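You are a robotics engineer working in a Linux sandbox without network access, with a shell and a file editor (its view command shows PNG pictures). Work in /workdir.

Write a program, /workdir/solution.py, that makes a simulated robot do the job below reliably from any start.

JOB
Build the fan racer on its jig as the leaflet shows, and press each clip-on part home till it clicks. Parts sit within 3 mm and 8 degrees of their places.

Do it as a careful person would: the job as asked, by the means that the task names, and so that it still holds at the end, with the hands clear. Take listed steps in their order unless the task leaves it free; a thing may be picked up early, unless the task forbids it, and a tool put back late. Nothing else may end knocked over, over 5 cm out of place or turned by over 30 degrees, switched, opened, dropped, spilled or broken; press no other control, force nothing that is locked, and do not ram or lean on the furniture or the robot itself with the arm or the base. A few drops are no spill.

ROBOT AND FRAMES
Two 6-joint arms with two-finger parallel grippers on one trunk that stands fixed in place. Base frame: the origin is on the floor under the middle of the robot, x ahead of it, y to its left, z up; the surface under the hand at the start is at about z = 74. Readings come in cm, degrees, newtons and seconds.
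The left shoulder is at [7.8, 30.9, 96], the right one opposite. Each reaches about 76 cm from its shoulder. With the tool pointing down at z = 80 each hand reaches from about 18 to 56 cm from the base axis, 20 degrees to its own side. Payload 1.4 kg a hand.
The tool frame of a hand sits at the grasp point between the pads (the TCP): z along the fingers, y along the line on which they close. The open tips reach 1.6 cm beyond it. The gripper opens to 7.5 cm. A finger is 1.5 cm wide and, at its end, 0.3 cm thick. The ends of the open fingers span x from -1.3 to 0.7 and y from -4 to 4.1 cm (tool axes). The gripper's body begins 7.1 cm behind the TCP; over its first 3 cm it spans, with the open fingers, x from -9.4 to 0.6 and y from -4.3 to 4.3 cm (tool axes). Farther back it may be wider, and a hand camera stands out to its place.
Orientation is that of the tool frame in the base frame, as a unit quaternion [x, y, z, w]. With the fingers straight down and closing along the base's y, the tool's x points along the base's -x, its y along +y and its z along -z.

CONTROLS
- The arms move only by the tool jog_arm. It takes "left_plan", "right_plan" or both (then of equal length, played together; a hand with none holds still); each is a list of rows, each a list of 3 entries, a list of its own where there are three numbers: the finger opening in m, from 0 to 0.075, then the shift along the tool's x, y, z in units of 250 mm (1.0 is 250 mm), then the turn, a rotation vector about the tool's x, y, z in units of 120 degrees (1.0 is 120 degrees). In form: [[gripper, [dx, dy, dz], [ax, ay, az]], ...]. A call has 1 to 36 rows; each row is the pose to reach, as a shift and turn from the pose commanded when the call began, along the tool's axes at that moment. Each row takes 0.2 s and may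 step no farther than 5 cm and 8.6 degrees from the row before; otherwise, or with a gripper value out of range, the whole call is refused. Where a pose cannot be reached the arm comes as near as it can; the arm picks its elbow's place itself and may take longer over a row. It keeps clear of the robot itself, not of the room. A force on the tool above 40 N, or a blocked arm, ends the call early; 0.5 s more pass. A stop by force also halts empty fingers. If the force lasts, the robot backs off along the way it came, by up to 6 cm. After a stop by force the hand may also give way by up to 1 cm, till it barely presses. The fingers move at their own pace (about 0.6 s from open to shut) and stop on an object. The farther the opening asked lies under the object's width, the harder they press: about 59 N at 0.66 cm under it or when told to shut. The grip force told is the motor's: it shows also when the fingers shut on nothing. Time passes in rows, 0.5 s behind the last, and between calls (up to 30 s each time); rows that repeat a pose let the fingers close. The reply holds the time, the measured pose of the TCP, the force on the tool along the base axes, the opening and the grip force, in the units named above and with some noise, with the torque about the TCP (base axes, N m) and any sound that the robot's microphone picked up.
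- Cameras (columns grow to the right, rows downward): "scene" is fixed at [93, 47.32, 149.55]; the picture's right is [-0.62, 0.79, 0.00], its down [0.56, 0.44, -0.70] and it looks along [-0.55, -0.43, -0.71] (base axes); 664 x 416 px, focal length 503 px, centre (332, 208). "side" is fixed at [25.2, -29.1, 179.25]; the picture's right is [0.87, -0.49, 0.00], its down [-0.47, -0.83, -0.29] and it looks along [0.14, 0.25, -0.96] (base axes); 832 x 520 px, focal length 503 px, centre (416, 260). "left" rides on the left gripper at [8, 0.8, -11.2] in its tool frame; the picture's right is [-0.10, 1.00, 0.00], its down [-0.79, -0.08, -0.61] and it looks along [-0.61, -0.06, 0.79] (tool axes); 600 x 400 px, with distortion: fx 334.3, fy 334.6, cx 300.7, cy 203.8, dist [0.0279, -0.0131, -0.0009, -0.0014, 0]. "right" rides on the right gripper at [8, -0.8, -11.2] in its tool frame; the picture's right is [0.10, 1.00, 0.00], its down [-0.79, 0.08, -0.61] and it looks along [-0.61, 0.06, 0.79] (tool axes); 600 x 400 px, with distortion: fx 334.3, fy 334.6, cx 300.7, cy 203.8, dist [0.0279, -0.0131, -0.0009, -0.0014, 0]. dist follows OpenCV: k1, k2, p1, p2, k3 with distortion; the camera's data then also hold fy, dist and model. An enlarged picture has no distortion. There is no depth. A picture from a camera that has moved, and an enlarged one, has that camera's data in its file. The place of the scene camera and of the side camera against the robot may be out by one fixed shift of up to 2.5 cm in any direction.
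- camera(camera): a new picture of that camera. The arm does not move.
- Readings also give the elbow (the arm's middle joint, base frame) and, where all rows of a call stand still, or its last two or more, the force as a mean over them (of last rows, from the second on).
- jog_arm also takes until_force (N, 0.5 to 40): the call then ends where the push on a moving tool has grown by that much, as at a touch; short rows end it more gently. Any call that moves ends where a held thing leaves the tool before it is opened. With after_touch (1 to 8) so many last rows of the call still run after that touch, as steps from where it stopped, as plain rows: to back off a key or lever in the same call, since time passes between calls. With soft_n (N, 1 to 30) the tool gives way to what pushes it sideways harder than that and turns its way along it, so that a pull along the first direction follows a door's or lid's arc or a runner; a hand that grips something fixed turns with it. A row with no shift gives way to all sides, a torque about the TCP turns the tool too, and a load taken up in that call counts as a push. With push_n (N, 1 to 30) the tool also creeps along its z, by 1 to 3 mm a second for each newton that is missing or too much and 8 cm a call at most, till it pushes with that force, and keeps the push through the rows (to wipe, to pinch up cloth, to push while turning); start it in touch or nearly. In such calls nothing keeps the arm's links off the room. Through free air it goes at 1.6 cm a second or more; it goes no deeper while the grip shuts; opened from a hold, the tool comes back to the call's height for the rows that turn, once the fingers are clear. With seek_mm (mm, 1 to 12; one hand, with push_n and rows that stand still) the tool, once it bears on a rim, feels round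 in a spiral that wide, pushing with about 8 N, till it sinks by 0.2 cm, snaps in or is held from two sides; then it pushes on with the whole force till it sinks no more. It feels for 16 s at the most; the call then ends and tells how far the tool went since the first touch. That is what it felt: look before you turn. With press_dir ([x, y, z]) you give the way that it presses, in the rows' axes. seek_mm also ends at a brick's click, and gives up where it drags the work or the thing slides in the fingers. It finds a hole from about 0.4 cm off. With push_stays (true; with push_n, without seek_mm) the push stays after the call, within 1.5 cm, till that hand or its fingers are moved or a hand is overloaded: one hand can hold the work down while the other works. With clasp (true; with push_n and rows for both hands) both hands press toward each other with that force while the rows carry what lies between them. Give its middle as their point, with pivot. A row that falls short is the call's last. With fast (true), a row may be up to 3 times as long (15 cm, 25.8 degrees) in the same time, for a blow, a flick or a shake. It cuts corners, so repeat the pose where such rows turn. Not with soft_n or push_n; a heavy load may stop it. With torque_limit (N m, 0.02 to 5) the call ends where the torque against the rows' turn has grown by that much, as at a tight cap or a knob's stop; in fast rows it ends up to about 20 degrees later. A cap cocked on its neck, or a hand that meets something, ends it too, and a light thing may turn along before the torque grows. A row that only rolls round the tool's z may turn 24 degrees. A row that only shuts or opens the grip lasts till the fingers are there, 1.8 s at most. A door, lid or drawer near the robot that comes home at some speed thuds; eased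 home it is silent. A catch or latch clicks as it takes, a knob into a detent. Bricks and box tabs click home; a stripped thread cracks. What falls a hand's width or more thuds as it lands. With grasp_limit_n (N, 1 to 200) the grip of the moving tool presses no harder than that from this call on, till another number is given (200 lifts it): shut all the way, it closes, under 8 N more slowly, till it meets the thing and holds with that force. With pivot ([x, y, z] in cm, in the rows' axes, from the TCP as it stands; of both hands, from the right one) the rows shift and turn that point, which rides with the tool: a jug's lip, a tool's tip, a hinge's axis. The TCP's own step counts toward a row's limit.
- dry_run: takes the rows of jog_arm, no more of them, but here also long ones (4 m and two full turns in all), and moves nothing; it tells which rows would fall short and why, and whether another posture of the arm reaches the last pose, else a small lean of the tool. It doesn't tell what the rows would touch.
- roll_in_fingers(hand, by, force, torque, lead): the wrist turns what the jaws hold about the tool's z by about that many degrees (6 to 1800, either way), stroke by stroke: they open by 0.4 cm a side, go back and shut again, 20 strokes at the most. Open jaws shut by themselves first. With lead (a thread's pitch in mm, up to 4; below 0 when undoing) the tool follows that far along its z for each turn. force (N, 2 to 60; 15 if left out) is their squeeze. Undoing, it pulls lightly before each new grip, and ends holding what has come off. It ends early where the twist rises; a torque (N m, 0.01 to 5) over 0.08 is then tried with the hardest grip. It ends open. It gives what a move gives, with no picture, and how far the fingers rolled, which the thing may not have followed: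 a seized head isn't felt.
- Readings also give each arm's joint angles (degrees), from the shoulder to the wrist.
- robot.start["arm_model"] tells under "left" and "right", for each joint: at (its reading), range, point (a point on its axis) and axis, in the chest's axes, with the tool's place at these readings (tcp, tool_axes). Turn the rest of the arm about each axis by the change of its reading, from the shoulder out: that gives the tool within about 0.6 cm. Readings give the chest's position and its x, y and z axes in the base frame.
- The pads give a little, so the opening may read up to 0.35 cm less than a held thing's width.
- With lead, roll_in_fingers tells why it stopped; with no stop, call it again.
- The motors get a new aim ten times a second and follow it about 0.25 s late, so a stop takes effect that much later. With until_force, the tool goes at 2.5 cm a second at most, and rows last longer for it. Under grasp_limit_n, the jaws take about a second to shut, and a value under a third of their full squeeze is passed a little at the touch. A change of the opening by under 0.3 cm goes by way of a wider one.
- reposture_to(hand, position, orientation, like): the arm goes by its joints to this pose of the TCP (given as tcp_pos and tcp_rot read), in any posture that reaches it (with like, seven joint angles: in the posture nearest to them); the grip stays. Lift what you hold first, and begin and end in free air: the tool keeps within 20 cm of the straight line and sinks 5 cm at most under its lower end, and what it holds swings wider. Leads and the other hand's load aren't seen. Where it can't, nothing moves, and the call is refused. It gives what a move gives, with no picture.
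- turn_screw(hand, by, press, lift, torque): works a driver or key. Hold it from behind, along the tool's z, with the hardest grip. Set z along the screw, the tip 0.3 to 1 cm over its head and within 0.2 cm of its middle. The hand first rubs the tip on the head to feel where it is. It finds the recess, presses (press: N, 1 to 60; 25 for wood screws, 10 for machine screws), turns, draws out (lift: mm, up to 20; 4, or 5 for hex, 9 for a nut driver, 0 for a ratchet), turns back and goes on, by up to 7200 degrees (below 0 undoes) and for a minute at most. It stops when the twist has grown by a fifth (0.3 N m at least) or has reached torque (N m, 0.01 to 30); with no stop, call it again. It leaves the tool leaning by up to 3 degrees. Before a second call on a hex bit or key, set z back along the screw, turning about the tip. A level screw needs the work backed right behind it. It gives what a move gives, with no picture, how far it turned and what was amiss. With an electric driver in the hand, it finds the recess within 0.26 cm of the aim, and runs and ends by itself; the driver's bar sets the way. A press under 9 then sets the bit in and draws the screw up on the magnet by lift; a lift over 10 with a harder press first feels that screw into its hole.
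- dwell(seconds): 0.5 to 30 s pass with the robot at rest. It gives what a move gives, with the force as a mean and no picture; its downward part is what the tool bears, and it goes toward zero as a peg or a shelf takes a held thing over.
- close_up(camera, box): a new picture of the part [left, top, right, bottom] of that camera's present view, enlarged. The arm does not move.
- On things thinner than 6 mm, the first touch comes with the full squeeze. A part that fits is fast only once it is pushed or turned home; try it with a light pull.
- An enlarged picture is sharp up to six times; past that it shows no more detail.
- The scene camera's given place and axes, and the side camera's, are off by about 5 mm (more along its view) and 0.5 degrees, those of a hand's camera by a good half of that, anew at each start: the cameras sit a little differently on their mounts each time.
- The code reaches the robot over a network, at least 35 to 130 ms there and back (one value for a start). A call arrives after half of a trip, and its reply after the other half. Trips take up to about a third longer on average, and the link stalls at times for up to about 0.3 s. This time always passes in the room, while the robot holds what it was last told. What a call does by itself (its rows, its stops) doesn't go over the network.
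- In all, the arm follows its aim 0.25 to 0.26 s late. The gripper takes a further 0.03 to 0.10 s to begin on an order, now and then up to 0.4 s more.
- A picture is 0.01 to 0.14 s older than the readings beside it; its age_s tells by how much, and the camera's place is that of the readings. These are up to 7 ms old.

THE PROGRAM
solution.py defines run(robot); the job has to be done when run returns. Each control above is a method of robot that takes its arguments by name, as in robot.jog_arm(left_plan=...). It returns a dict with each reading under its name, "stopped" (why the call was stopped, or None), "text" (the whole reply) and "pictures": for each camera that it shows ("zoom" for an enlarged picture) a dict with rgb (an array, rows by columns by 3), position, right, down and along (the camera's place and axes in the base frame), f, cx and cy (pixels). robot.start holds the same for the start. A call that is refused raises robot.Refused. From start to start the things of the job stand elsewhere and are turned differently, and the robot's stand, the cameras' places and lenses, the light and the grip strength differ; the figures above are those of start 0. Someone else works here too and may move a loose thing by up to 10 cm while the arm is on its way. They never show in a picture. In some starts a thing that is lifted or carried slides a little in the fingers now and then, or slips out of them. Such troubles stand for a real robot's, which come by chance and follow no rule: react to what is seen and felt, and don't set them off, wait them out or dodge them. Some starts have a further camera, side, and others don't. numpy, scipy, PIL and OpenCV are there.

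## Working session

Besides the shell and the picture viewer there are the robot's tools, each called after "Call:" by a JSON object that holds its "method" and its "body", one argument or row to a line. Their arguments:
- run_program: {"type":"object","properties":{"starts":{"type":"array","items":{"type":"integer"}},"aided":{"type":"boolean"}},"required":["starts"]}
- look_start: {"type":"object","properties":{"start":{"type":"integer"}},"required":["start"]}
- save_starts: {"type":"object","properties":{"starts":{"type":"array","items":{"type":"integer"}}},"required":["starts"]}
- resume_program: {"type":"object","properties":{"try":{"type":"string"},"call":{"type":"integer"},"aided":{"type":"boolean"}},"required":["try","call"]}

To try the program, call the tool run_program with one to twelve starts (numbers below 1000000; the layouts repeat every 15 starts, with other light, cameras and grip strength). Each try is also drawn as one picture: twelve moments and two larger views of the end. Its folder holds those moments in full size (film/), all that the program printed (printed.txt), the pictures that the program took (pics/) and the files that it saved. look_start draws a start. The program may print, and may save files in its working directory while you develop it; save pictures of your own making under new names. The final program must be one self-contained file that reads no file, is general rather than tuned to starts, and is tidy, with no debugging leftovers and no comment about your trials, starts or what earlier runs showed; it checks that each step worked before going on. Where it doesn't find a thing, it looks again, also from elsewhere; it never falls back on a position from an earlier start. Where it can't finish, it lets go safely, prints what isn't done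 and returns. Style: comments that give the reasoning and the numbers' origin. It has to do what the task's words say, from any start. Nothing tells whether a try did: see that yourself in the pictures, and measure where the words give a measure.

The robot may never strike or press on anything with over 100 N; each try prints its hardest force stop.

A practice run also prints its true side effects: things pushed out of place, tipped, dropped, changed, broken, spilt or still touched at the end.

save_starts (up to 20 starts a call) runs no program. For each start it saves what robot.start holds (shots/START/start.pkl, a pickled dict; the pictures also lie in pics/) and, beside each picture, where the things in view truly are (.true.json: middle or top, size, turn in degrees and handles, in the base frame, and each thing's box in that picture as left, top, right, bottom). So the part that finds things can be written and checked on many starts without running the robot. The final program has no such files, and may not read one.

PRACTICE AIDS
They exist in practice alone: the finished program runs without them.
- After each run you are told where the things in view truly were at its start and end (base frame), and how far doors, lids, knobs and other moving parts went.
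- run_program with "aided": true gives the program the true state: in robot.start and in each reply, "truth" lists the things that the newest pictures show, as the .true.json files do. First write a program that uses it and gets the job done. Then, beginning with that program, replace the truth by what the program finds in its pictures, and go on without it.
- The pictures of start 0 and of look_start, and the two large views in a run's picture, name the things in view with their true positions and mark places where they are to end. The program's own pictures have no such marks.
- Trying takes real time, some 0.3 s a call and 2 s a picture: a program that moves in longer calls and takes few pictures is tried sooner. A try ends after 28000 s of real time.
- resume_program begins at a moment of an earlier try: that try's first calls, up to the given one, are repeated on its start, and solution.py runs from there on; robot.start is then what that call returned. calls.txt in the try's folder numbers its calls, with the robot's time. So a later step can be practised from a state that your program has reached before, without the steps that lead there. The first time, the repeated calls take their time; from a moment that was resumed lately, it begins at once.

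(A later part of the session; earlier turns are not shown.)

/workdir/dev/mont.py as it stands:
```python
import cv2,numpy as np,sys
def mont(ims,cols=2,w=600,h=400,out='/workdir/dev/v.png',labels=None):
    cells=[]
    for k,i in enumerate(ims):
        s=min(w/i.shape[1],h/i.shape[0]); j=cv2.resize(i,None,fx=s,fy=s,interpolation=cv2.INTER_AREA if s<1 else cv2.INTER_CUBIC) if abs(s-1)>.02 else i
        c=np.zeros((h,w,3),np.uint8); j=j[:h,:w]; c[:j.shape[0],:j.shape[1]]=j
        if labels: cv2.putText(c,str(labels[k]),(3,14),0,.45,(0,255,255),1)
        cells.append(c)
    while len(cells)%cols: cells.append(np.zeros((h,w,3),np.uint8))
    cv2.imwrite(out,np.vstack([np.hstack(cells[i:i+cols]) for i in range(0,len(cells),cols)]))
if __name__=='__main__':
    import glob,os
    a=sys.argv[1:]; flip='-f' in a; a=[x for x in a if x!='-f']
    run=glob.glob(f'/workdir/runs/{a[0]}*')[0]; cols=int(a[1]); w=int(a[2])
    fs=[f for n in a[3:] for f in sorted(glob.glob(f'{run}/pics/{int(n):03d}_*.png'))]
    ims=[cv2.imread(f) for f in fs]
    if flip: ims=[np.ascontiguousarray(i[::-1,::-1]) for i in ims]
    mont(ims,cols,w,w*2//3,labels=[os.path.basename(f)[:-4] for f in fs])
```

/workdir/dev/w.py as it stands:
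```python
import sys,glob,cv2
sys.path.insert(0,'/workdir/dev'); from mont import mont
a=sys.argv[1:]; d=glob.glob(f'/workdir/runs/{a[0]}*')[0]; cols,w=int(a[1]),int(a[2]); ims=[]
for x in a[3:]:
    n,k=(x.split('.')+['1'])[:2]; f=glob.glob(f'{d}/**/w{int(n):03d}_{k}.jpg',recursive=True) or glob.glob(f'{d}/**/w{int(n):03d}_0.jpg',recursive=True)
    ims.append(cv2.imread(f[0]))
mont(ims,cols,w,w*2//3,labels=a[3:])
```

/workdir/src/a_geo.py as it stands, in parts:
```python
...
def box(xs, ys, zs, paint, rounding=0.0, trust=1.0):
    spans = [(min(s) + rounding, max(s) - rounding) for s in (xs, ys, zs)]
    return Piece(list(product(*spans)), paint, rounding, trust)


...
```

Call:
{"method": "run_program", "body": {
  "starts": [9,8,12,2],
  "aided": true
}}

```text
start 9: the program ran to its end; ended at 187 s after 194 calls; force stops 0; side effects: none; picture: runs/018_start9/film.png
truly, at the start (base frame, cm): racer wheel set middle [58.3, 8.2, 77.1], turned -40.0 degrees; racer wheel set middle [47.3, 34.4, 76.6], turned 163.0 degrees; racer battery middle [34.9, -10.5, 76.0], turned -94.0 degrees; racer motor middle [55.5, -35.8, 76.6], turned -180.0 degrees; axle keeper middle [28.0, 31.5, 75.4], turned 147.0 degrees; axle keeper middle [59.4, -12.4, 75.9], turned 139.0 degrees; bumper middle [30.9, 10.9, 76.2], turned -34.0 degrees; marker lamp middle [53.0, 20.9, 76.1], turned -30.0 degrees; marker lamp middle [57.0, 29.2, 76.1], turned -81.0 degrees; battery strap middle [29.6, 2.7, 75.8], turned -117.0 degrees; power jumper middle [40.3, -32.3, 76.2], turned -130.0 degrees; motor pylon middle [58.7, -28.0, 77.2], turned -36.0 degrees; motor clamp middle [50.5, -20.2, 76.7], turned 89.0 degrees; pink propeller middle [46.2, -35.0, 76.7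], turned -90.0 degrees; fan guard middle [45.0, -27.0, 79.4], turned -90.0 degrees; tail fin middle [30.9, -19.6, 78.9], turned -46.0 degrees
truly, at the end (base frame, cm): racer wheel set middle [58.3, 8.2, 77.1], turned -40.0 degrees; racer wheel set middle [47.3, 34.4, 76.6], turned 163.0 degrees; racer battery middle [34.9, -10.5, 76.0], turned -94.0 degrees; racer motor middle [49.8, -10.9, 81.1], turned -113.0 degrees; axle keeper middle [27.9, 31.4, 75.4], turned 147.0 degrees; axle keeper middle [59.4, -12.4, 75.9], turned 139.0 degrees; bumper middle [30.9, 10.9, 76.2], turned -34.0 degrees; marker lamp middle [53.0, 20.9, 76.1], turned -30.0 degrees; marker lamp middle [57.0, 29.2, 76.1], turned -81.0 degrees; battery strap middle [29.6, 2.7, 75.8], turned -117.0 degrees; power jumper middle [40.3, -32.3, 76.2], turned -130.0 degrees; motor pylon middle [50.0, -10.5, 78.7], turned -89.0 degrees; motor clamp middle [50.0, -10.5, 81.4], turned 91.0 degrees; pink propeller middle [49.2, -15.6, 77.2], turned 76.0 degrees; fan guard middle [39.5, 0.0, 79.4], turned -60.0 degrees; tail fin middle [30.9, -19.6, 78.9], turned -46.0 degrees
1 0.41 0.08 0.36]
  down [0. 0.] -0.3,-0.2,-0.0° 0.05,0.04,0.02
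   [heard: snap t=39]
    F 4 -0.2,-0.1,-0.0° 0.02,0.06,-0.13 [-0. -2.  5.]
  pressed 4 0.41 -0.2,-0.1,0.1° 0.01,-0.02,-0.00 10
  END pylon 0.55 0.0,0.2,-0.1° -0.02,0.02,0.04 t 43.5 shot 11
take motor right cost 5.3 w 2.76 room 0.5 weak 2.5 tilt 0
  sup 0.39 0.39 0.37 off 0.03 width 2.64 F 58.4 moved [0.07 1.33] in hand 0.3,-1.2,0.4° -0.09,0.00,0.02
  over: off 0.01 seen -0.2,-0.3,-0.1° 0.08,0.12,1.18
  over: off 0.04 seen -0.2,-0.1,0.1° -0.03,0.01,1.17
  held [0.57 0.03 0.94 0.59 0.03 0.16]
tip z [ 0.44 -0.01 -0.17]
  down [0. 0.] -0.5,-0.2,-0.0° 0.05,-0.18,-0.30
    F 3 -0.6,-0.1,0.0° 0.03,-0.24,-0.37 [0. 0. 3.]
      seen 0.48 0.5,0.3,-0.4° 0.02,-0.13,-0.35 19
  pressed None 0.47 1.4,0.1,-0.3° 0.03,-0.12,-0.33 20
  END motor 0.47 2.3,-0.1,0.2° 0.05,-0.11,-0.30 t 84.9 shot 21
take clamp right cost 3.0 w 4.20 room 0.5 weak 1.4 tilt 6
  sup 0.58 0.65 0.61 off 0.12 width 4.14 F 58.0 moved [0.06 0.35] in hand 0.3,-0.4,0.1° 0.04,-0.02,0.14
  over: off 0.02 seen -0.2,0.3,0.1° 0.01,-0.08,1.22
  held [0.58 0.03 0.36 0.48 0.01 0.17]
   [heard: snap t=110]
  down [0. 0.] 0.2,0.4,0.1° -0.03,0.10,0.16
   [heard: pop t=111]
    F 4 0.2,0.2,0.1° -0.01,0.13,0.10 [ 1. -0.  7.]
      seen 0.52 -0.1,-0.0,0.0° -0.03,0.02,0.17 28
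  pressed 4 0.52 -0.1,-0.1,0.0° -0.03,0.01,0.18 29
  END clamp 0.65 -0.1,0.4,-0.0° -0.04,-0.00,0.18 t 115.5 shot 30
  view motor 0.6 1.4,0.2,0.1° 5.63,-0.20,4.43 31
  view clamp 0.79 0.2,-0.2,179.9° 5.59,-0.07,3.24 32
take guard right cost 4.4 w 1.18 room 0.5 weak 2.0 tilt 12
  sup 0.61 0.71 0.63 off 0.03 width 1.02 F 59.3 moved [0.11 0.37] in hand -0.2,0.1,-0.1° 0.01,-0.07,0.07
  set down 0.65 0.0,-0.0,0.1° 0.02,-0.04,0.01
take propeller right cost 7.3 w 5.50 room 0.5 weak 2.0 tilt 36
  sup 0.68 0.66 0.55 off 0.12 width 5.4 F 58.3 moved [0.05 0.13] in hand -0.0,0.2,-0.0° 0.01,0.02,0.15
  over: off 0.01 seen 0.2,0.3,0.0° -0.07,0.04,1.21
  held [0.23 0.08 0.4  0.26 0.02 0.25]
  down [0. 0.] 0.3,0.4,-0.3° 0.00,0.14,0.23
    F 3 -0.1,-0.2,0.2° 0.02,0.31,-0.27 [-2. -1.  2.]
      seen 0.25 -0.3,-0.2,0.2° -0.02,0.26,-0.25 44
    F 5 -1.5,-1.4,1.6° -0.12,0.04,-1.35 [ 0. -2.  3.]
      seen 0.23 -1.2,-1.9,1.4° -0.16,-0.04,-1.35 45
  pressed 5 0.24 -1.1,-2.0,1.3° -0.15,-0.03,-1.36 46
  END propeller 0.02 -1.9,-2.7,4.3° -0.27,-0.13,-1.44 t 181.2 shot 47
  view motor 0.4 1.3,-0.6,-0.6° 5.55,-0.25,4.38 48
  view propeller 0.06 -83.5,55.1,-77.9° 6.59,0.03,4.40 49

start 8: the program ran to its end; ended at 237 s after 229 calls; force stops 0; side effects: none; picture: runs/018_start8/film.png
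truly, at the start (base frame, cm): racer wheel set middle [30.9, 32.5, 76.6], turned 95.0 degrees; racer wheel set middle [57.9, 10.5, 77.1], turned 110.0 degrees; racer battery middle [42.5, 9.1, 76.0], turned -21.0 degrees; racer motor middle [55.5, -30.8, 76.6], turned -180.0 degrees; axle keeper middle [39.2, 38.7, 75.4], turned -34.0 degrees; axle keeper middle [32.7, 14.5, 75.9], turned -39.0 degrees; bumper middle [47.3, 38.3, 75.5], turned -90.0 degrees; marker lamp middle [58.5, 17.3, 76.1], turned -177.0 degrees; marker lamp middle [40.1, 26.7, 76.1], turned 170.0 degrees; battery strap middle [35.1, -22.1, 76.3], turned -152.0 degrees; power jumper middle [41.4, -6.6, 76.2], turned 37.0 degrees; motor pylon middle [33.3, -36.0, 77.2], turned 36.0 degrees; motor clamp middle [40.2, -16.7, 76.7], turned 141.0 degrees; pink propeller middle [46.2, -30.0, 76.7], turned -90.0 degrees; fan guard middle [45.0, -22.0, 79.4], turned -90.0 degrees; tail fin middle [32.4, -9.9, 78.9], turned 49.0 degrees
truly, at the end (base frame, cm): racer wheel set middle [30.9, 32.5, 76.6], turned 95.0 degrees; racer wheel set middle [57.9, 10.5, 77.1], turned 110.0 degrees; racer battery middle [42.5, 9.1, 76.0], turned -21.0 degrees; racer motor middle [49.7, -6.1, 81.1], turned 111.0 degrees; axle keeper middle [39.2, 38.7, 75.4], turned -34.0 degrees; axle keeper middle [32.7, 14.5, 75.9], turned -39.0 degrees; bumper middle [47.3, 38.3, 75.5], turned -90.0 degrees; marker lamp middle [58.5, 17.3, 76.1], turned -177.0 degrees; marker lamp middle [40.1, 26.7, 76.1], turned 170.0 degrees; battery strap middle [35.1, -22.1, 76.3], turned -152.0 degrees; power jumper middle [41.4, -6.6, 76.2], turned 38.0 degrees; motor pylon middle [50.0, -5.6, 78.6], turned 90.0 degrees; motor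 clamp middle [49.9, -5.6, 81.5], turned -90.0 degrees; pink propeller middle [50.0, -8.6, 80.4], turned -172.0 degrees; fan guard middle [37.3, 0.7, 79.4], turned -30.0 degrees; tail fin middle [32.4, -9.9, 78.9], turned 49.0 degrees
 weak 2.6 tilt 12
  sup 0.36 0.38 0.39 off 0.16 width 2.63 F 44.3 moved [0.08 1.63] in hand 0.7,1.6,-0.3° 0.04,-0.00,-0.04
  over: off 0.06 seen -0.0,-0.2,0.3° 0.05,0.14,1.15
  over: off 0.18 seen -0.6,-0.5,0.0° 0.14,-0.11,0.66
  over: off 0.08 seen 0.1,0.1,0.0° -0.06,0.12,1.60
  held [0.48 0.03 0.25 0.54 0.01 0.31]
tip z [-0.09 -0.01 -0.11]
  down [0. 0.] -0.4,-0.1,-0.1° 0.13,-0.31,0.01
    F 5 -0.6,-0.3,-0.1° 0.15,-0.33,-0.12 [-0. -1.  6.]
      seen 0.48 -0.6,0.1,-0.1° 0.13,-0.25,0.03 21
    F 12 -0.9,0.2,0.0° 0.14,-0.41,-0.40 [-2.  4. 14.]
      seen 0.48 -0.5,2.4,0.0° 0.16,-0.26,-0.07 22
    F 20 -1.0,2.5,0.5° 0.11,-0.49,-0.65 [ 1. -2. 19.]
      seen 0.49 -0.3,4.9,0.6° 0.17,-0.23,-0.18 23
  pressed None 0.5 -0.3,5.4,0.5° 0.16,-0.23,-0.16 24
  END motor 0.43 -0.2,5.3,0.3° 0.19,-0.20,-0.15 t 121.8 shot 25
take clamp right cost 2.9 w 4.20 room 0.5 weak 1.1 tilt 18
  sup 0.71 0.68 0.60 off 0.07 width 4.12 F 55.0 moved [0.06 0.88] in hand 0.5,0.7,-0.6° 0.08,-0.00,0.08
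  over: off 0.04 seen -0.1,-0.0,0.1° -0.01,0.02,1.19
  held [0.46 0.03 0.52 0.4  0.03 0.12]
  down [0. 0.] -0.1,-0.1,-0.1° 0.01,-0.00,0.33
    F 4 -0.1,-0.3,-0.1° 0.11,-0.08,0.20 [ 0. -1.  6.]
      seen 0.3 0.1,0.2,-0.1° 0.01,0.01,0.37 32
   [heard: pop t=157]
    F 8 -0.1,0.0,0.0° 0.11,-0.15,0.12 [-1.  3. 12.]
      seen 0.29 -0.0,0.2,-0.1° 0.03,-0.04,0.33 33
   [heard: snap t=158]
  pressed 8 0.31 -0.1,0.2,-0.0° 0.05,-0.02,0.39 34
  END clamp 0.45 3.2,3.3,-0.3° -0.04,0.00,0.30 t 161.8 shot 35
  view motor 0.53 -1.0,5.2,0.7° 5.77,-0.14,4.59 36
  view clamp 0.73 3.3,3.1,0.0° 5.57,-0.04,3.39 37
take guard right cost 4.5 w 1.18 room 0.5 weak 2.0 tilt 12
  sup 0.59 0.62 0.62 off 0.07 width 1.09 F 37.4 moved [0.05 0.38] in hand 0.8,0.5,-0.4° -0.04,0.12,0.22
  set down 0.52 -0.2,0.1,-0.2° -0.11,-0.08,-0.01
take propeller right cost 8.1 w 5.50 room 0.5 weak 2.0 tilt 44
  sup 0.58 0.59 0.47 off 0.14 width 5.4 F 55.3 moved [0.05 0.56] in hand -0.4,1.0,0.2° 0.06,-0.15,-0.09
  over: off 0.07 seen -0.0,-0.5,0.1° 0.08,-0.05,1.36
  held [0.29 0.14 0.57 0.26 0.05 0.78]
  down [0. 0.] 0.1,-0.5,-0.0° -0.06,-0.06,-0.01
   [heard: snap t=226]
    F 3 0.3,-0.1,-0.1° -0.16,-0.01,-0.23 [-0. -0.  1.]
      seen 0.29 -0.5,-0.1,0.0° -0.11,-0.04,-0.26 49
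  pressed 3 0.27 -0.6,0.1,0.1° -0.09,-0.05,-0.23 50
  END propeller 0.43 -0.2,1.4,-0.0° -0.08,-0.05,-0.20 t 230.9 shot 51
  view motor 0.37 -1.3,5.6,0.5° 5.64,-0.08,4.49 52
  view propeller 0.52 83.1,67.1,77.2° 8.18,-0.27,4.37 53

start 12: the program ran to its end; ended at 221 s after 212 calls; force stops 0; side effects: none; picture: runs/018_start12/film.png
truly, at the start (base frame, cm): racer wheel set middle [58.1, 8.5, 77.1], turned 33.0 degrees; racer wheel set middle [36.0, 9.2, 77.1], turned 142.0 degrees; racer battery middle [28.9, -14.3, 75.9], turned -37.0 degrees; racer motor middle [55.5, -25.8, 76.6], turned -180.0 degrees; axle keeper middle [45.7, 40.7, 75.9], turned 5.0 degrees; axle keeper middle [31.1, 37.2, 75.9], turned 23.0 degrees; bumper middle [27.6, 28.4, 75.0], turned 8.0 degrees; marker lamp middle [60.4, 34.1, 76.1], turned -69.0 degrees; marker lamp middle [57.5, 22.3, 76.1], turned 158.0 degrees; battery strap middle [41.0, 21.3, 76.3], turned 66.0 degrees; power jumper middle [48.5, -33.6, 75.0], turned -53.0 degrees; motor pylon middle [60.8, -28.8, 77.2], turned 103.0 degrees; motor clamp middle [39.7, -24.4, 76.7], turned -140.0 degrees; pink propeller middle [46.2, -25.0, 76.7], turned -90.0 degrees; fan guard middle [45.0, -17.0, 79.4], turned -90.0 degrees; tail fin middle [38.4, -31.0, 78.9], turned 16.0 degrees
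truly, at the end (base frame, cm): racer wheel set middle [58.1, 8.5, 77.1], turned 33.0 degrees; racer wheel set middle [36.0, 9.2, 77.1], turned 142.0 degrees; racer battery middle [28.8, -14.3, 75.8], turned -37.0 degrees; racer motor middle [49.9, -1.1, 81.1], turned 90.0 degrees; axle keeper middle [45.7, 40.7, 75.9], turned 5.0 degrees; axle keeper middle [31.1, 37.2, 75.9], turned 23.0 degrees; bumper middle [27.6, 28.4, 75.0], turned 8.0 degrees; marker lamp middle [60.4, 34.1, 76.1], turned -69.0 degrees; marker lamp middle [57.5, 22.3, 76.1], turned 158.0 degrees; battery strap middle [41.0, 21.3, 76.3], turned 66.0 degrees; power jumper middle [48.5, -33.6, 75.0], turned -53.0 degrees; motor pylon middle [50.0, -0.6, 78.6], turned 90.0 degrees; motor clamp middle [49.9, -0.6, 81.5], turned -90.0 degrees; pink propeller middle [50.3, -3.7, 81.2], turned 170.0 degrees; fan guard middle [39.4, -8.2, 79.4], turned -60.0 degrees; tail fin middle [38.5, -31.0, 78.9], turned 16.0 degrees
 -0.9,-0.6,0.3° 0.36,-0.51,-0.58 [-2.  2. 22.]
  pressed None 0.36 -0.1,0.0,0.2° 0.01,0.02,-0.00 11
  END pylon 0.56 -0.0,0.2,0.4° -0.00,-0.02,0.04 t 58.0 shot 12
take motor right cost 6.4 w 2.76 room 0.5 weak 2.7 tilt 24
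  sup 0.39 0.43 0.43 off 0.13 width 2.64 F 57.4 moved [0.04 0.47] in hand 0.4,0.2,0.5° -0.06,0.01,0.07
  over: off 0.08 seen -0.3,-0.5,0.2° -0.00,-0.02,1.23
  held [0.62 0.12 1.3  0.6  0.02 0.17]
tip z [ 0.58 -0.   -0.13]
  down [0. 0.] -0.2,-0.1,-0.0° 0.16,-0.07,-0.07
    F 3 0.2,0.2,0.1° 0.18,-0.11,-0.18 [-2.  4.  6.]
      seen 0.53 0.3,0.5,0.0° 0.15,0.01,0.01 19
  pressed None 0.52 0.1,0.6,-0.0° 0.15,0.01,0.01 20
  END motor 0.54 1.1,5.5,-0.4° 0.12,0.04,-0.13 t 93.4 shot 21
take clamp right cost 3.5 w 4.20 room 0.5 weak 1.2 tilt 24
  sup 0.71 0.66 0.51 off 0.13 width 4.14 F 57.9 moved [0.12 0.59] in hand 0.5,-0.5,0.5° -0.08,-0.03,0.05
  over: off 0.05 seen 0.3,0.2,-0.2° -0.01,0.00,1.22
  held [0.48 0.01 0.63 0.51 0.01 0.14]
  down [0. 0.] -0.6,-0.4,-0.0° 0.10,-0.13,0.93
  down [-0.05  0.05] -0.7,-0.4,-0.0° 0.07,-0.17,0.97
  down [-0.05  0.05] -0.2,-0.1,-0.1° -0.03,0.03,0.38
    F 4 0.1,0.0,-0.1° -0.09,0.13,0.28 [-1. -0.  5.]
      seen 0.34 -0.4,-0.1,-0.4° -0.07,0.01,0.38 29
   [heard: pop t=145]
    F 8 -0.0,0.1,-0.3° -0.15,0.16,0.14 [-1. -0. 11.]
      seen 0.34 -0.4,-0.1,-0.4° -0.08,0.01,0.33 30
   [heard: snap t=147]
  pressed 8 0.35 -0.4,-0.2,-0.3° -0.06,-0.01,0.39 31
  END clamp 0.51 -0.4,-3.1,0.1° 0.01,-0.01,0.32 t 150.3 shot 32
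  view motor 0.49 1.0,5.8,-0.1° 5.67,-0.01,4.59 33
  view clamp 0.67 4.4,-1.2,179.9° 5.58,-0.08,3.40 34
take guard right cost 4.5 w 1.18 room 0.5 weak 1.9 tilt 24
  sup 0.69 0.61 0.59 off 0.09 width 1.11 F 39.4 moved [0.06 2.09] in hand -1.8,-0.7,-0.2° -0.00,0.23,0.05
  set down 0.60 -0.1,-0.1,0.3° -0.02,-0.14,0.00
take propeller right cost 8.8 w 5.50 room 0.5 weak 2.0 tilt 44
  sup 0.67 0.71 0.63 off 0.62 width 5.55 F 49.9 moved [0.04 2.41] in hand -1.3,-4.8,-2.7° 0.05,-0.96,-0.27
  over: off 0.02 seen -0.4,-0.1,0.1° 0.04,0.01,1.33
  held [0.4  0.1  0.48 0.37 0.02 0.58]
  down [0. 0.] -0.2,-0.1,-0.1° -0.10,-0.01,0.04
   [heard: snap t=209]
    F 3 -0.0,0.3,-0.1° -0.19,0.04,-0.20 [-0. -0.  2.]
      seen 0.35 -0.5,0.1,0.1° -0.08,0.02,-0.19 46
  pressed 3 0.35 -1.0,-0.3,-0.0° -0.11,-0.05,-0.14 47
  END propeller 0.52 -0.4,-0.3,0.2° -0.11,-0.05,-0.10 t 214.7 shot 48
  view motor 0.24 0.7,5.5,-1.6° 5.66,0.05,4.51 49
  view propeller 0.52 75.4,71.6,67.9° 8.20,-0.25,4.37 50

start 2: the program crashed; ended at 31 s after 25 calls; force stops 0; side effects: racer pylon is still touched; picture: runs/018_start2/film.png
truly, at the start (base frame, cm): racer wheel set middle [38.0, 39.9, 76.6], turned 179.0 degrees; racer wheel set middle [53.2, 38.2, 76.6], turned 127.0 degrees; racer battery middle [31.7, -19.3, 76.0], turned -121.0 degrees; racer motor middle [55.5, -30.8, 76.6], turned -180.0 degrees; axle keeper middle [38.8, 30.0, 75.9], turned -76.0 degrees; axle keeper middle [43.8, 32.2, 75.9], turned 29.0 degrees; bumper middle [27.5, 15.8, 75.0], turned -10.0 degrees; marker lamp middle [44.3, 37.9, 74.9], turned -167.0 degrees; marker lamp middle [31.1, 8.9, 76.1], turned -170.0 degrees; battery strap middle [43.1, 5.4, 76.3], turned 155.0 degrees; power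 jumper middle [57.8, -4.3, 76.2], turned 67.0 degrees; motor pylon middle [58.9, 3.6, 77.2], turned 97.0 degrees; motor clamp middle [32.4, -1.4, 76.7], turned 43.0 degrees; pink propeller middle [46.2, -30.0, 76.7], turned -90.0 degrees; fan guard middle [45.0, -22.0, 79.4], turned -90.0 degrees; tail fin middle [60.1, -34.3, 78.9], turned -92.0 degrees
truly, at the end (base frame, cm): racer wheel set middle [38.0, 39.9, 76.6], turned 179.0 degrees; racer wheel set middle [53.2, 38.2, 76.6], turned 127.0 degrees; racer battery middle [31.7, -19.3, 76.0], turned -121.0 degrees; racer motor middle [55.5, -30.8, 76.6], turned -180.0 degrees; axle keeper middle [38.8, 30.0, 75.9], turned -76.0 degrees; axle keeper middle [43.8, 32.2, 75.9], turned 29.0 degrees; bumper middle [27.5, 15.8, 75.0], turned -10.0 degrees; marker lamp middle [44.3, 37.9, 74.9], turned -167.0 degrees; marker lamp middle [31.1, 8.9, 76.1], turned -170.0 degrees; battery strap middle [43.1, 5.4, 76.3], turned 155.0 degrees; power jumper middle [57.8, -4.3, 76.2], turned 67.0 degrees; motor pylon middle [57.3, 8.0, 77.8], turned 88.0 degrees; motor clamp middle [32.4, -1.4, 76.7], turned 43.0 degrees; pink propeller middle [46.2, -30.0, 76.7], turned -90.0 degrees; fan guard middle [45.0, -22.0, 79.4], turned -90.0 degrees; tail fin middle [60.1, -34.3, 78.9], turned -92.0 degrees
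layout 2
take pylon right cost 5.6 w 4.52 room 0.5 weak 1.3 tilt 36
  sup 0.01 0.00 0.02 off 0.95 width 3.71 F 0.0 moved [0.05 1.98] in hand -2.9,-4.4,0.2° 0.27,-0.77,-0.95
Traceback (most recent call last):
  File "solution.py", line 1605, in run
    x=whole(job,10); x[0].node=Node(x[2])
  File "solution.py", line 1592, in whole
    x=put(job,*STEPS[k],**o); seat(job,*x); finish(job,*x); return x
  File "solution.py", line 1557, in put
    arm,n=job.take(part,route)
          ~~~~~~~~^^^^^^^^^^^^
  File "solution.py", line 1463, in take
    raise Trouble("missed")
<run_path>.Trouble: missed
```

```bash
cd /workdir && python3 dev/w.py 018_start9 3 640 14 19 21 29 31 48 && cp dev/v.png dev/v1.png && python3 dev/w.py 018_start8 3 640 21 25 34 36 52 53; head -12 runs/018_start9/printed.txt; head -12 runs/018_start8/printed.txt
```

```text
layout 9
take pylon right cost 3.5 w 4.52 room 0.5 weak 1.6 tilt 18
  sup 0.51 0.46 0.33 off 0.06 width 4.44 F 58.0 moved [0.1 0.2] in hand 0.0,-0.2,0.0° -0.02,-0.03,-0.02
  over: off 0.05 seen -0.0,-0.0,0.0° 0.02,0.04,0.90
  held [0.46 0.05 0.31 0.41 0.08 0.36]
  down [0. 0.] -0.3,-0.2,-0.0° 0.05,0.04,0.02
   [heard: snap t=39]
    F 4 -0.2,-0.1,-0.0° 0.02,0.06,-0.13 [-0. -2.  5.]
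  pressed 4 0.41 -0.2,-0.1,0.1° 0.01,-0.02,-0.00 10
  END pylon 0.55 0.0,0.2,-0.1° -0.02,0.02,0.04 t 43.5 shot 11
take motor right cost 5.3 w 2.76 room 0.5 weak 2.5 tilt 0
  sup 0.39 0.39 0.37 off 0.03 width 2.64 F 58.4 moved [0.07 1.33] in hand 0.3,-1.2,0.4° -0.09,0.00,0.02
layout 8
take pylon right cost 3.4 w 4.52 room 0.5 weak 1.6 tilt 12
  sup 0.55 0.54 0.45 off 0.08 width 4.45 F 55.2 moved [0.01 0.32] in hand 0.5,0.4,0.2° 0.01,0.06,0.14
  over: off 0.05 seen -0.3,-0.3,-0.1° 0.11,0.03,0.71
  over: off 0.02 seen -0.3,0.0,0.1° 0.00,0.06,1.14
  held [0.49 0.06 0.23 0.39 0.03 0.14]
   [heard: snap t=53]
  down [0. 0.] -0.0,0.0,-0.1° -0.10,0.02,-0.01
    F 4 -0.1,0.0,-0.0° -0.09,-0.00,-0.04 [-1.  3.  8.]
    F 8 -0.1,0.0,-0.0° -0.05,-0.06,-0.16 [-1.  2. 11.]
    F 12 -0.1,0.1,-0.0° -0.05,-0.08,-0.25 [-1.  4. 16.]
    F 16 -0.1,0.1,-0.1° 0.03,-0.11,-0.34 [-2.  4. 19.]
```

View /workdir/dev/v1.png

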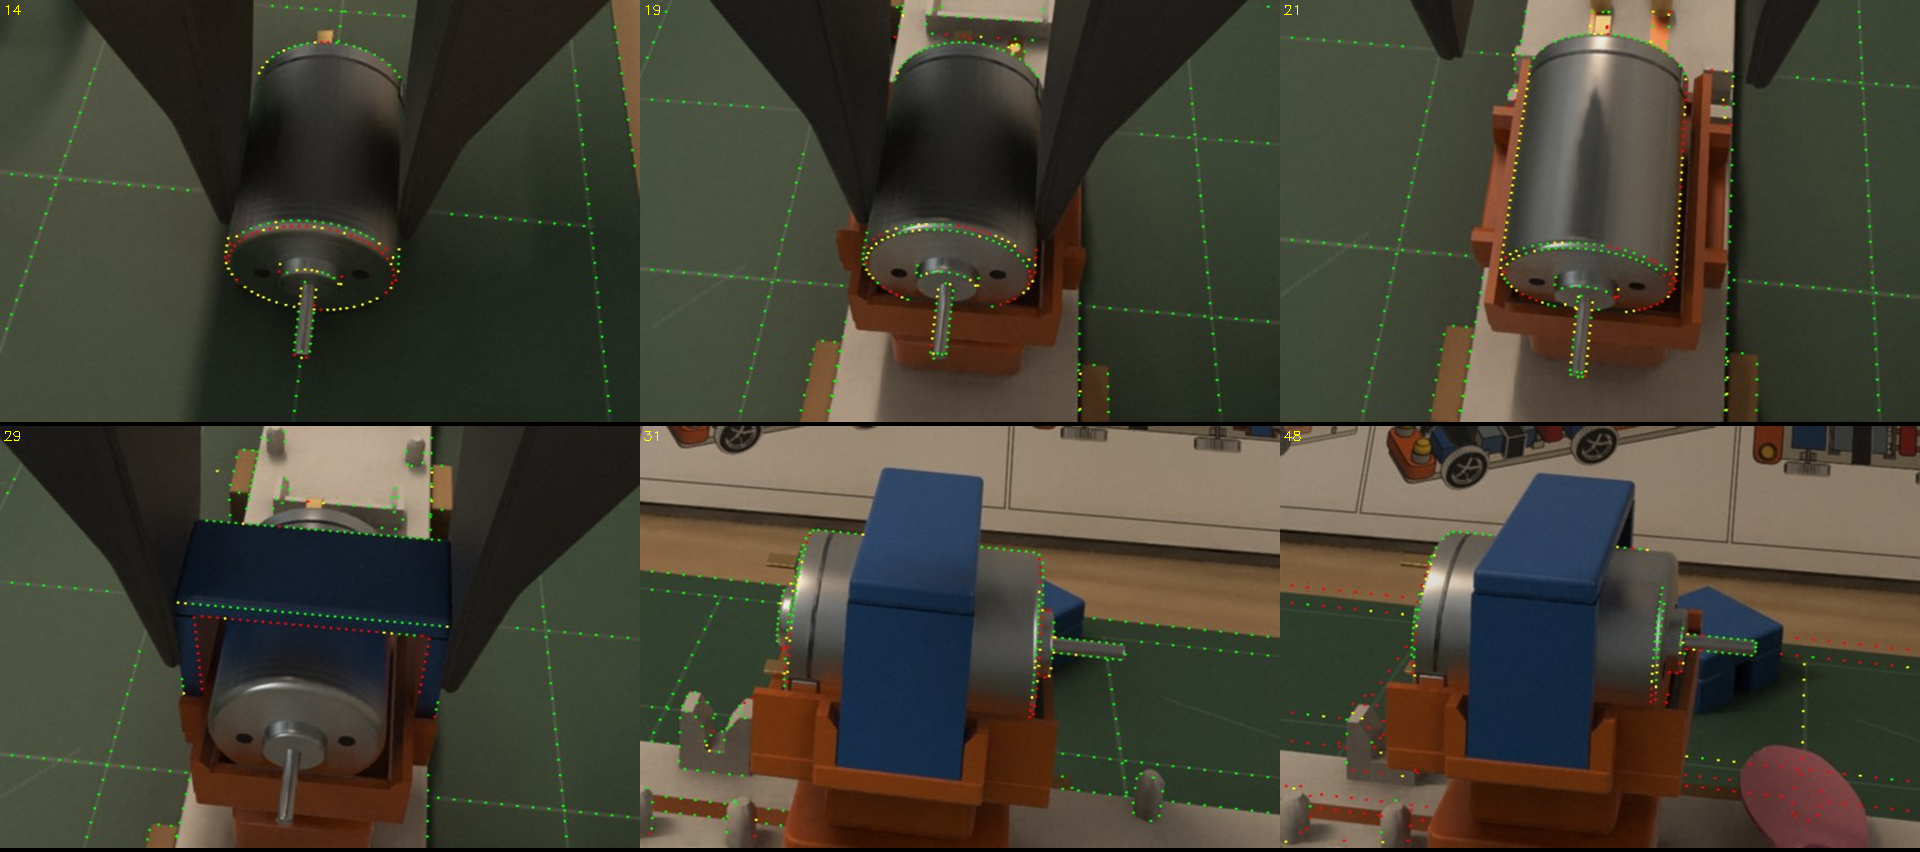

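View /workdir/dev/v.png

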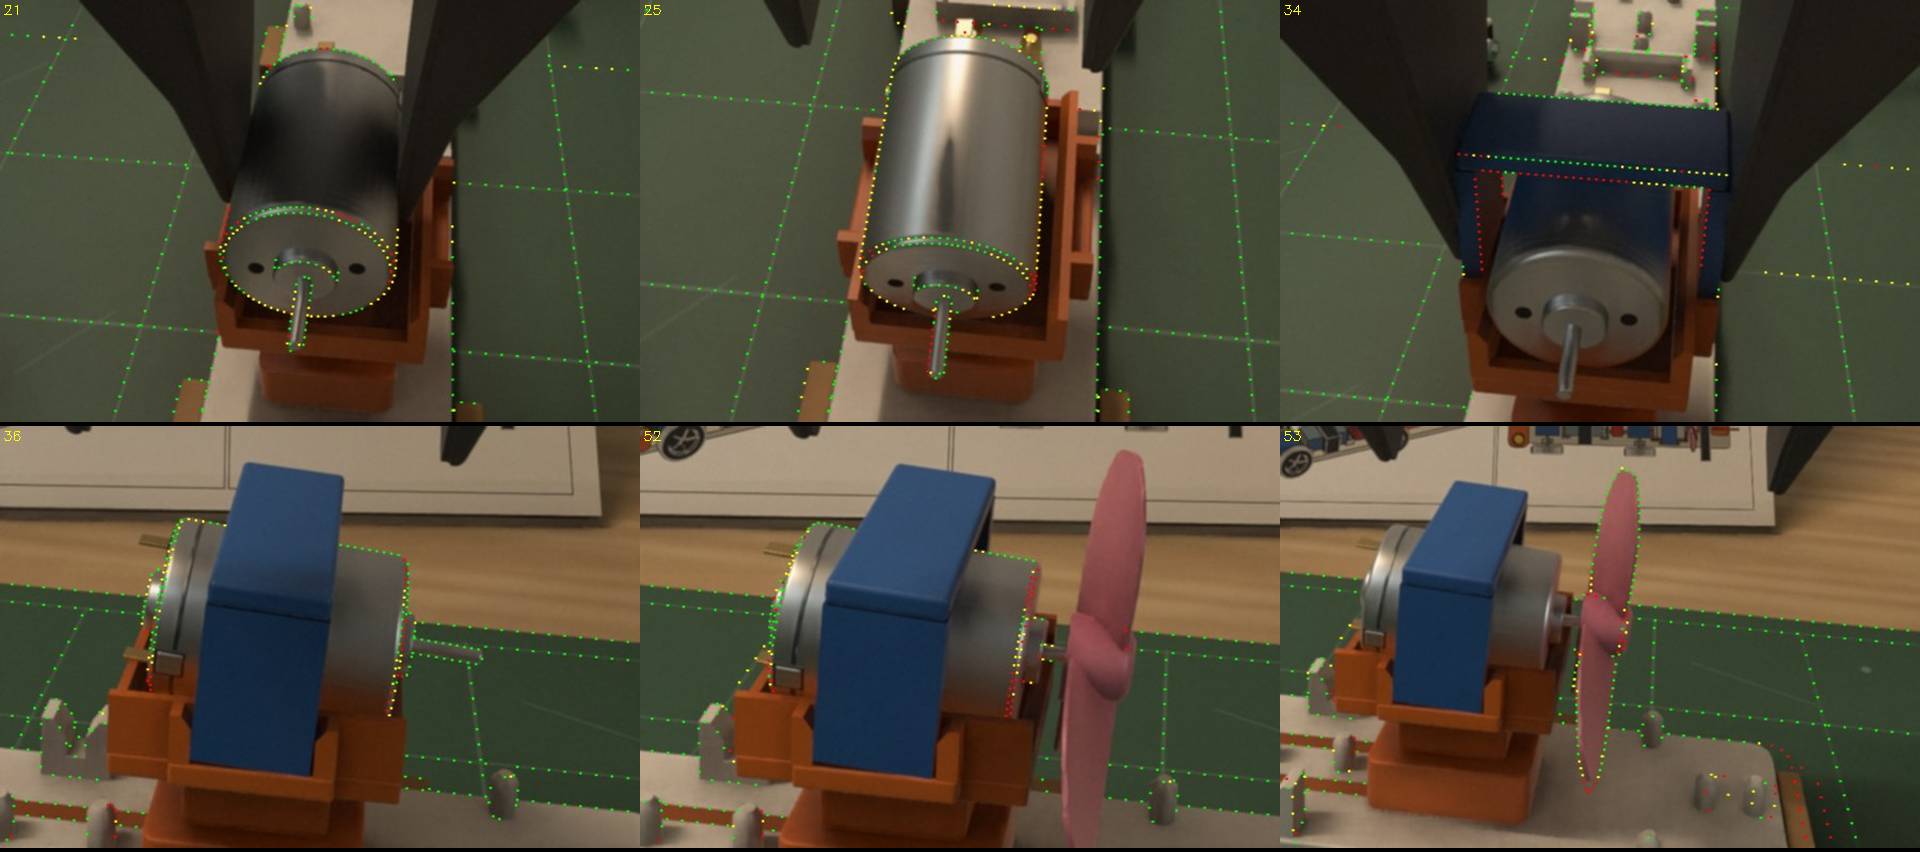

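```bash
cd /workdir && python3 dev/w.py 018_start12 2 950 3 4 12 21; ls runs/018_start12/pics | head -5; ls runs/007_start8 | head; cat dev/dv.py; sed -n 20,62p dev/lib.py
```

```text
000_left.json
000_left.png
000_right.json
000_right.png
000_scene.json
calls.txt
d000.pkl
d000_0.png
d000_1.png
d001.pkl
d001_0.png
d001_1.png
d002.pkl
d002_0.png
d002_1.png
import sys,glob,pickle,cv2,numpy as np
sys.path.insert(0,'/workdir/dev')
from mont import mont
def load(run):
    d=glob.glob(f'/workdir/runs/{run}*')[0]; out=[]
    for f in sorted(glob.glob(d+'/**/d[0-9][0-9][0-9].pkl',recursive=True)):
        x=pickle.load(open(f,'rb'))
        for k,p in enumerate(x['pics']): p['rgb']=cv2.imread(f[:-4]+f'_{k}.png')[...,::-1].copy()
        out.append(x)
    return out
if __name__=='__main__':
    D=load(sys.argv[1])
    if len(sys.argv)==2: print([(i,x['tag'][-8:],x['cam'][:2]) for i,x in enumerate(D)])
    else:
        cols,w=int(sys.argv[2]),int(sys.argv[3]); ims=[];lab=[]
        for a in sys.argv[4:]:
            i,k=(a.split('.')+['-1'])[:2]; x=D[int(i)]; im=x['pics'][int(k)]['rgb'][...,::-1]
            if x['cam'] in('left','right'): im=im[::-1,::-1]
            ims.append(np.ascontiguousarray(im)); lab.append(a)
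        mont(ims,cols,w,w*2//3,labels=lab)
    if crop is not None:
        c=(np.array(crop)*scale).astype(int); im=im[max(0,c[1]):c[3],max(0,c[0]):c[2]]
    if (view.hand is not None) if flip is None else flip: im=np.ascontiguousarray(im[::-1,::-1])
    return im
def truths(s):
    seen={}
    for f in glob.glob(f'/workdir/shots/{s%15}/pics/*.true.json'):
        for t in json.load(open(f))['things']: seen[(t['name'],tuple(t['centre']))]=t
    return [t for k,t in sorted(seen.items())]
def matpose(s):
    g=[t for t in truths(s) if t['name']=='fan guard'][0]['centre']; return shift(g[0]+.48,g[1]+21.98,75.2)
def kindof(name): return 'wheels' if 'wheel' in name else name.split()[-1]
def tpose(t,M=None):
    k=kindof(t['name'])
    if k=='motor': return M@shift(10.0,-30.37,1.38)@turn(EZ,-90)
    if k=='propeller': return M@shift(.5,-30.47,1.0)@turn(EZ,-90)
    c=np.vstack([q.corners for q in SHAPES[k]]); mid=(c.min(0)+c.max(0))/2
    T=shift(*t['centre'])@turn(EZ,t['yaw'])@shift(*-mid)
    if k!='wheels' and t['tilt']==0: T[2,3]=t['foot_top_z'][0]
    return T
def oldfingers(w):
    L=[]
    for s in(-1,1):
        for prof in ([(1.6,-.6,.3),(-1.1,-3.4,.75)],[(-1.1,-3.4,.75),(-6.,-8.5,2.9),(-7.5,-9.4,2.9)]):
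            L.append(Piece([(x,s*(w/2+y),z) for z,xb,t in prof for x in(xb,.65) for y in(0,t)],HIDDEN,.12,0))
    return L+[box((-9.4,.7),(-4.8,4.8),(-11,-6.9),HIDDEN,trust=0)]
def mkviews(x,cm=1.,degrees=4):
    cam=x['cam']; T=camera_pose(x['pics'][0]); eye=Node(T,cm,degrees); hand=None
    if cam in('left','right'): hand=(oldfingers(x['r'][cam+'_width']),inv(T)@meas(x['r'],cam))
    return [View(p,eye,hand=hand) for p in x['pics']]
def trueworld(s):
    M=matpose(s); th=[Thing(MAT_SHAPE,M,lines=MAT_LINES),Thing(CHASSIS_SHAPE,M@CHASSIS_ON_MAT)]
    for t in truths(s):
        k=kindof(t['name'])
        if t['tilt']==0 or k=='motor': th.append(Thing(SHAPES[k],tpose(t,M),.7))
    return th
rng=np.random.default_rng(0)
def locate(V,th,fine=True):
    t=mat_tint(V[0].rgb)
    for v in V: v.tint=np.r_[t,0]
    align_roughly(V[0],th,rng); f=Fit(V[:1],th,(1.2,.7,.4,.25))
    if fine: f=Fit(V,th,(.25,.12,.08))
    return f
```

View /workdir/dev/v.png

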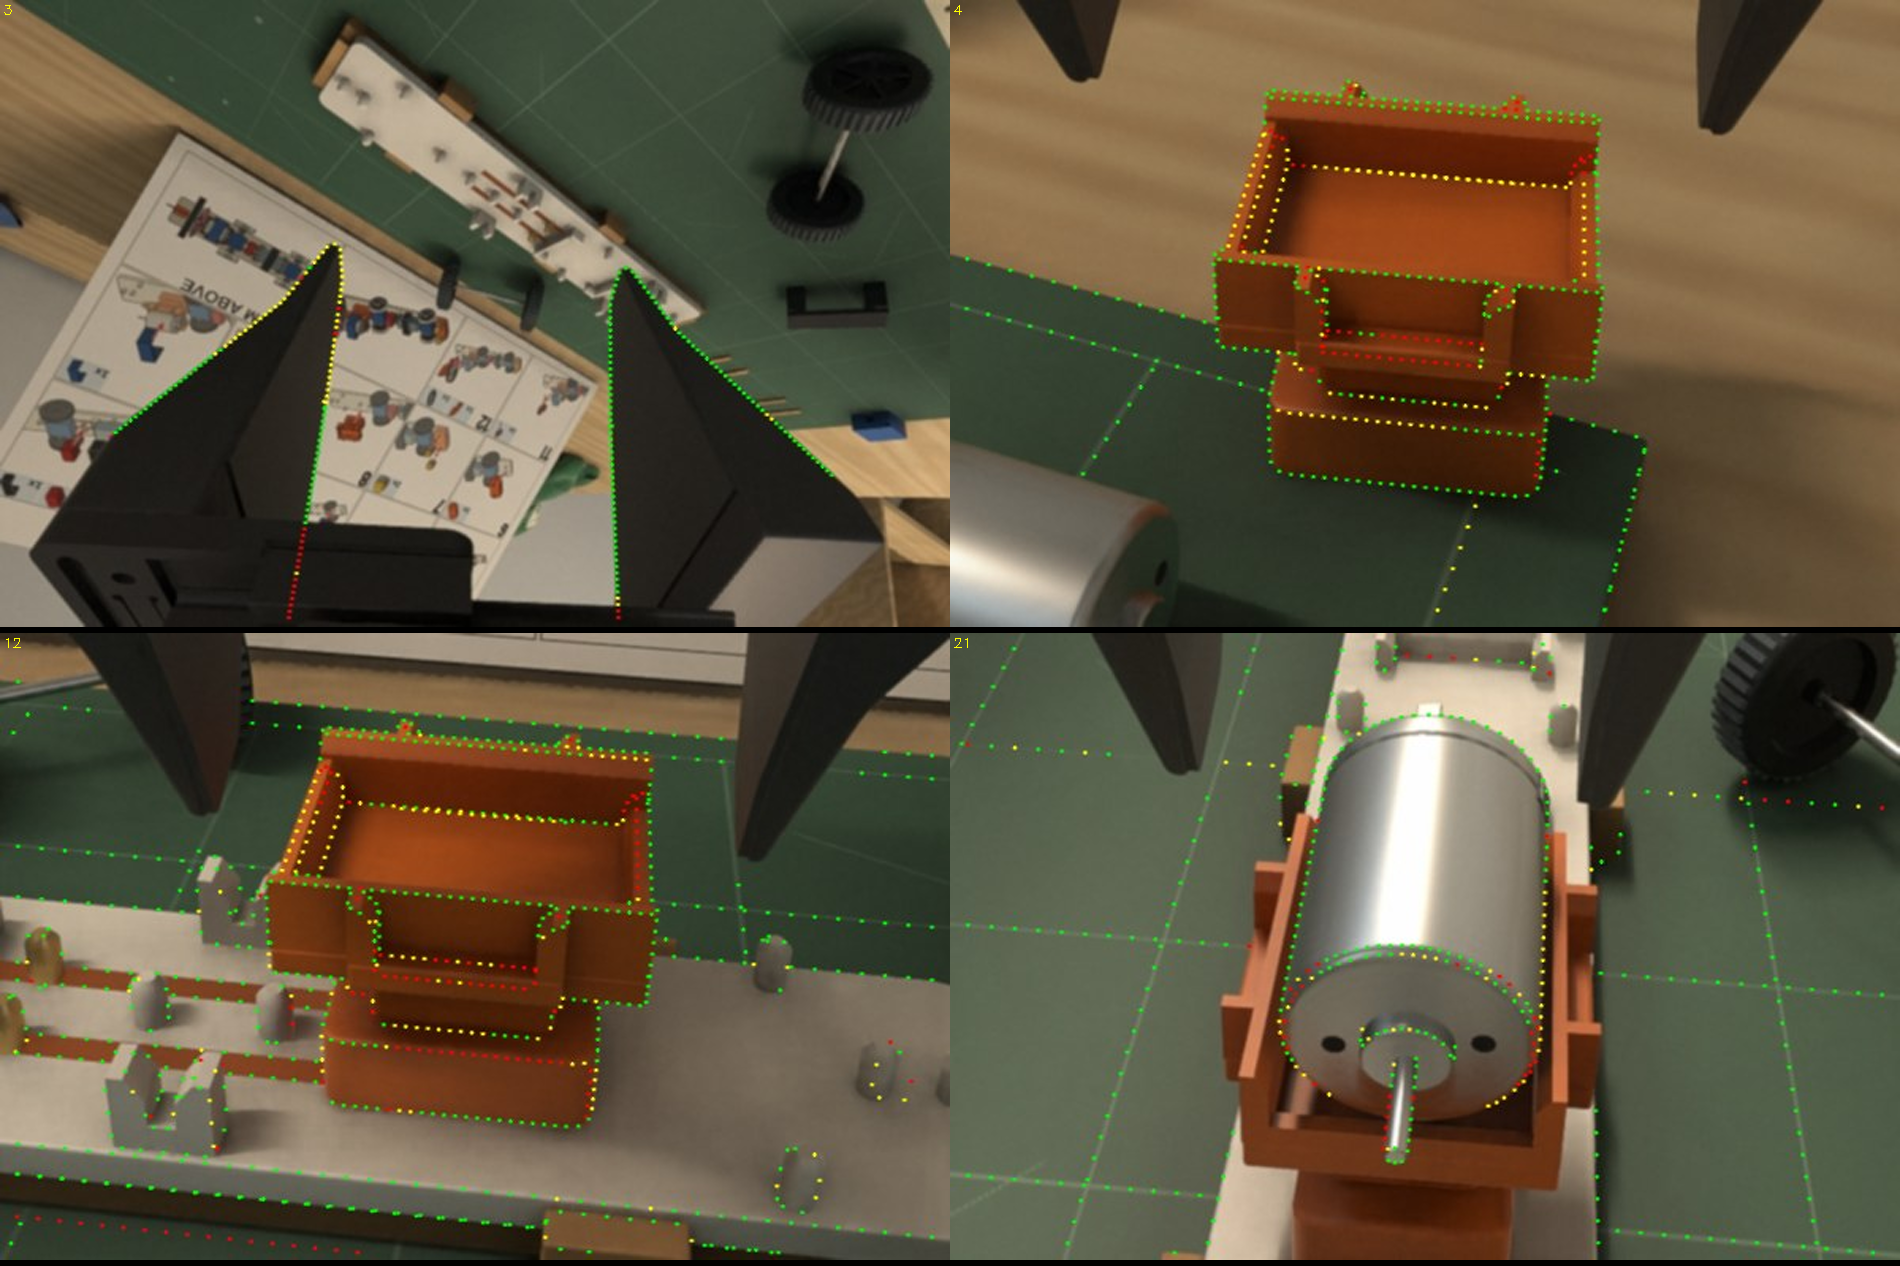

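```bash
cd /workdir && ls runs/018_start12/pics | grep png | head -40 | tr '\n' ' '; python3 - <<'EOF'
import cv2,glob,numpy as np
fs=sorted(glob.glob('/workdir/runs/018_start12/pics/*zoom*.png'))
ims=[cv2.imread(f)[::-1,::-1] for f in fs[4:8]+fs[19:21]]
print(fs[4:8],fs[19:21])
def enh(im,box):
    c=cv2.resize(im[box[1]:box[3],box[0]:box[2]],None,fx=3,fy=3,interpolation=cv2.INTER_CUBIC)[...,2].astype(float)
    return np.clip((c-50)*2,0,255).astype(np.uint8)
cv2.imwrite('/workdir/dev/v.png',np.vstack([np.hstack([enh(ims[k],(140,20,460,260)) for k in ks]) for ks in ((1,3),(4,5))]))
EOF
```

```text
000_left.png 000_right.png 000_scene.png 000_side.png 007_zoom.png 010_zoom.png 011_zoom.png 014_zoom.png 015_zoom.png 017_zoom.png 018_zoom.png 022_zoom.png 023_zoom.png 026_zoom.png 027_zoom.png 030_zoom.png 031_zoom.png 041_zoom.png 042_zoom.png 046_zoom.png 047_zoom.png 057_zoom.png 058_zoom.png 062_zoom.png 063_zoom.png 066_zoom.png 067_zoom.png 069_zoom.png 070_zoom.png 076_zoom.png 077_zoom.png 081_zoom.png 082_zoom.png 084_zoom.png 085_zoom.png 091_zoom.png 092_zoom.png 095_zoom.png 096_zoom.png 099_zoom.png ['/workdir/runs/018_start12/pics/015_zoom.png', '/workdir/runs/018_start12/pics/017_zoom.png', '/workdir/runs/018_start12/pics/018_zoom.png', '/workdir/runs/018_start12/pics/022_zoom.png'] ['/workdir/runs/018_start12/pics/062_zoom.png', '/workdir/runs/018_start12/pics/063_zoom.png']
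```

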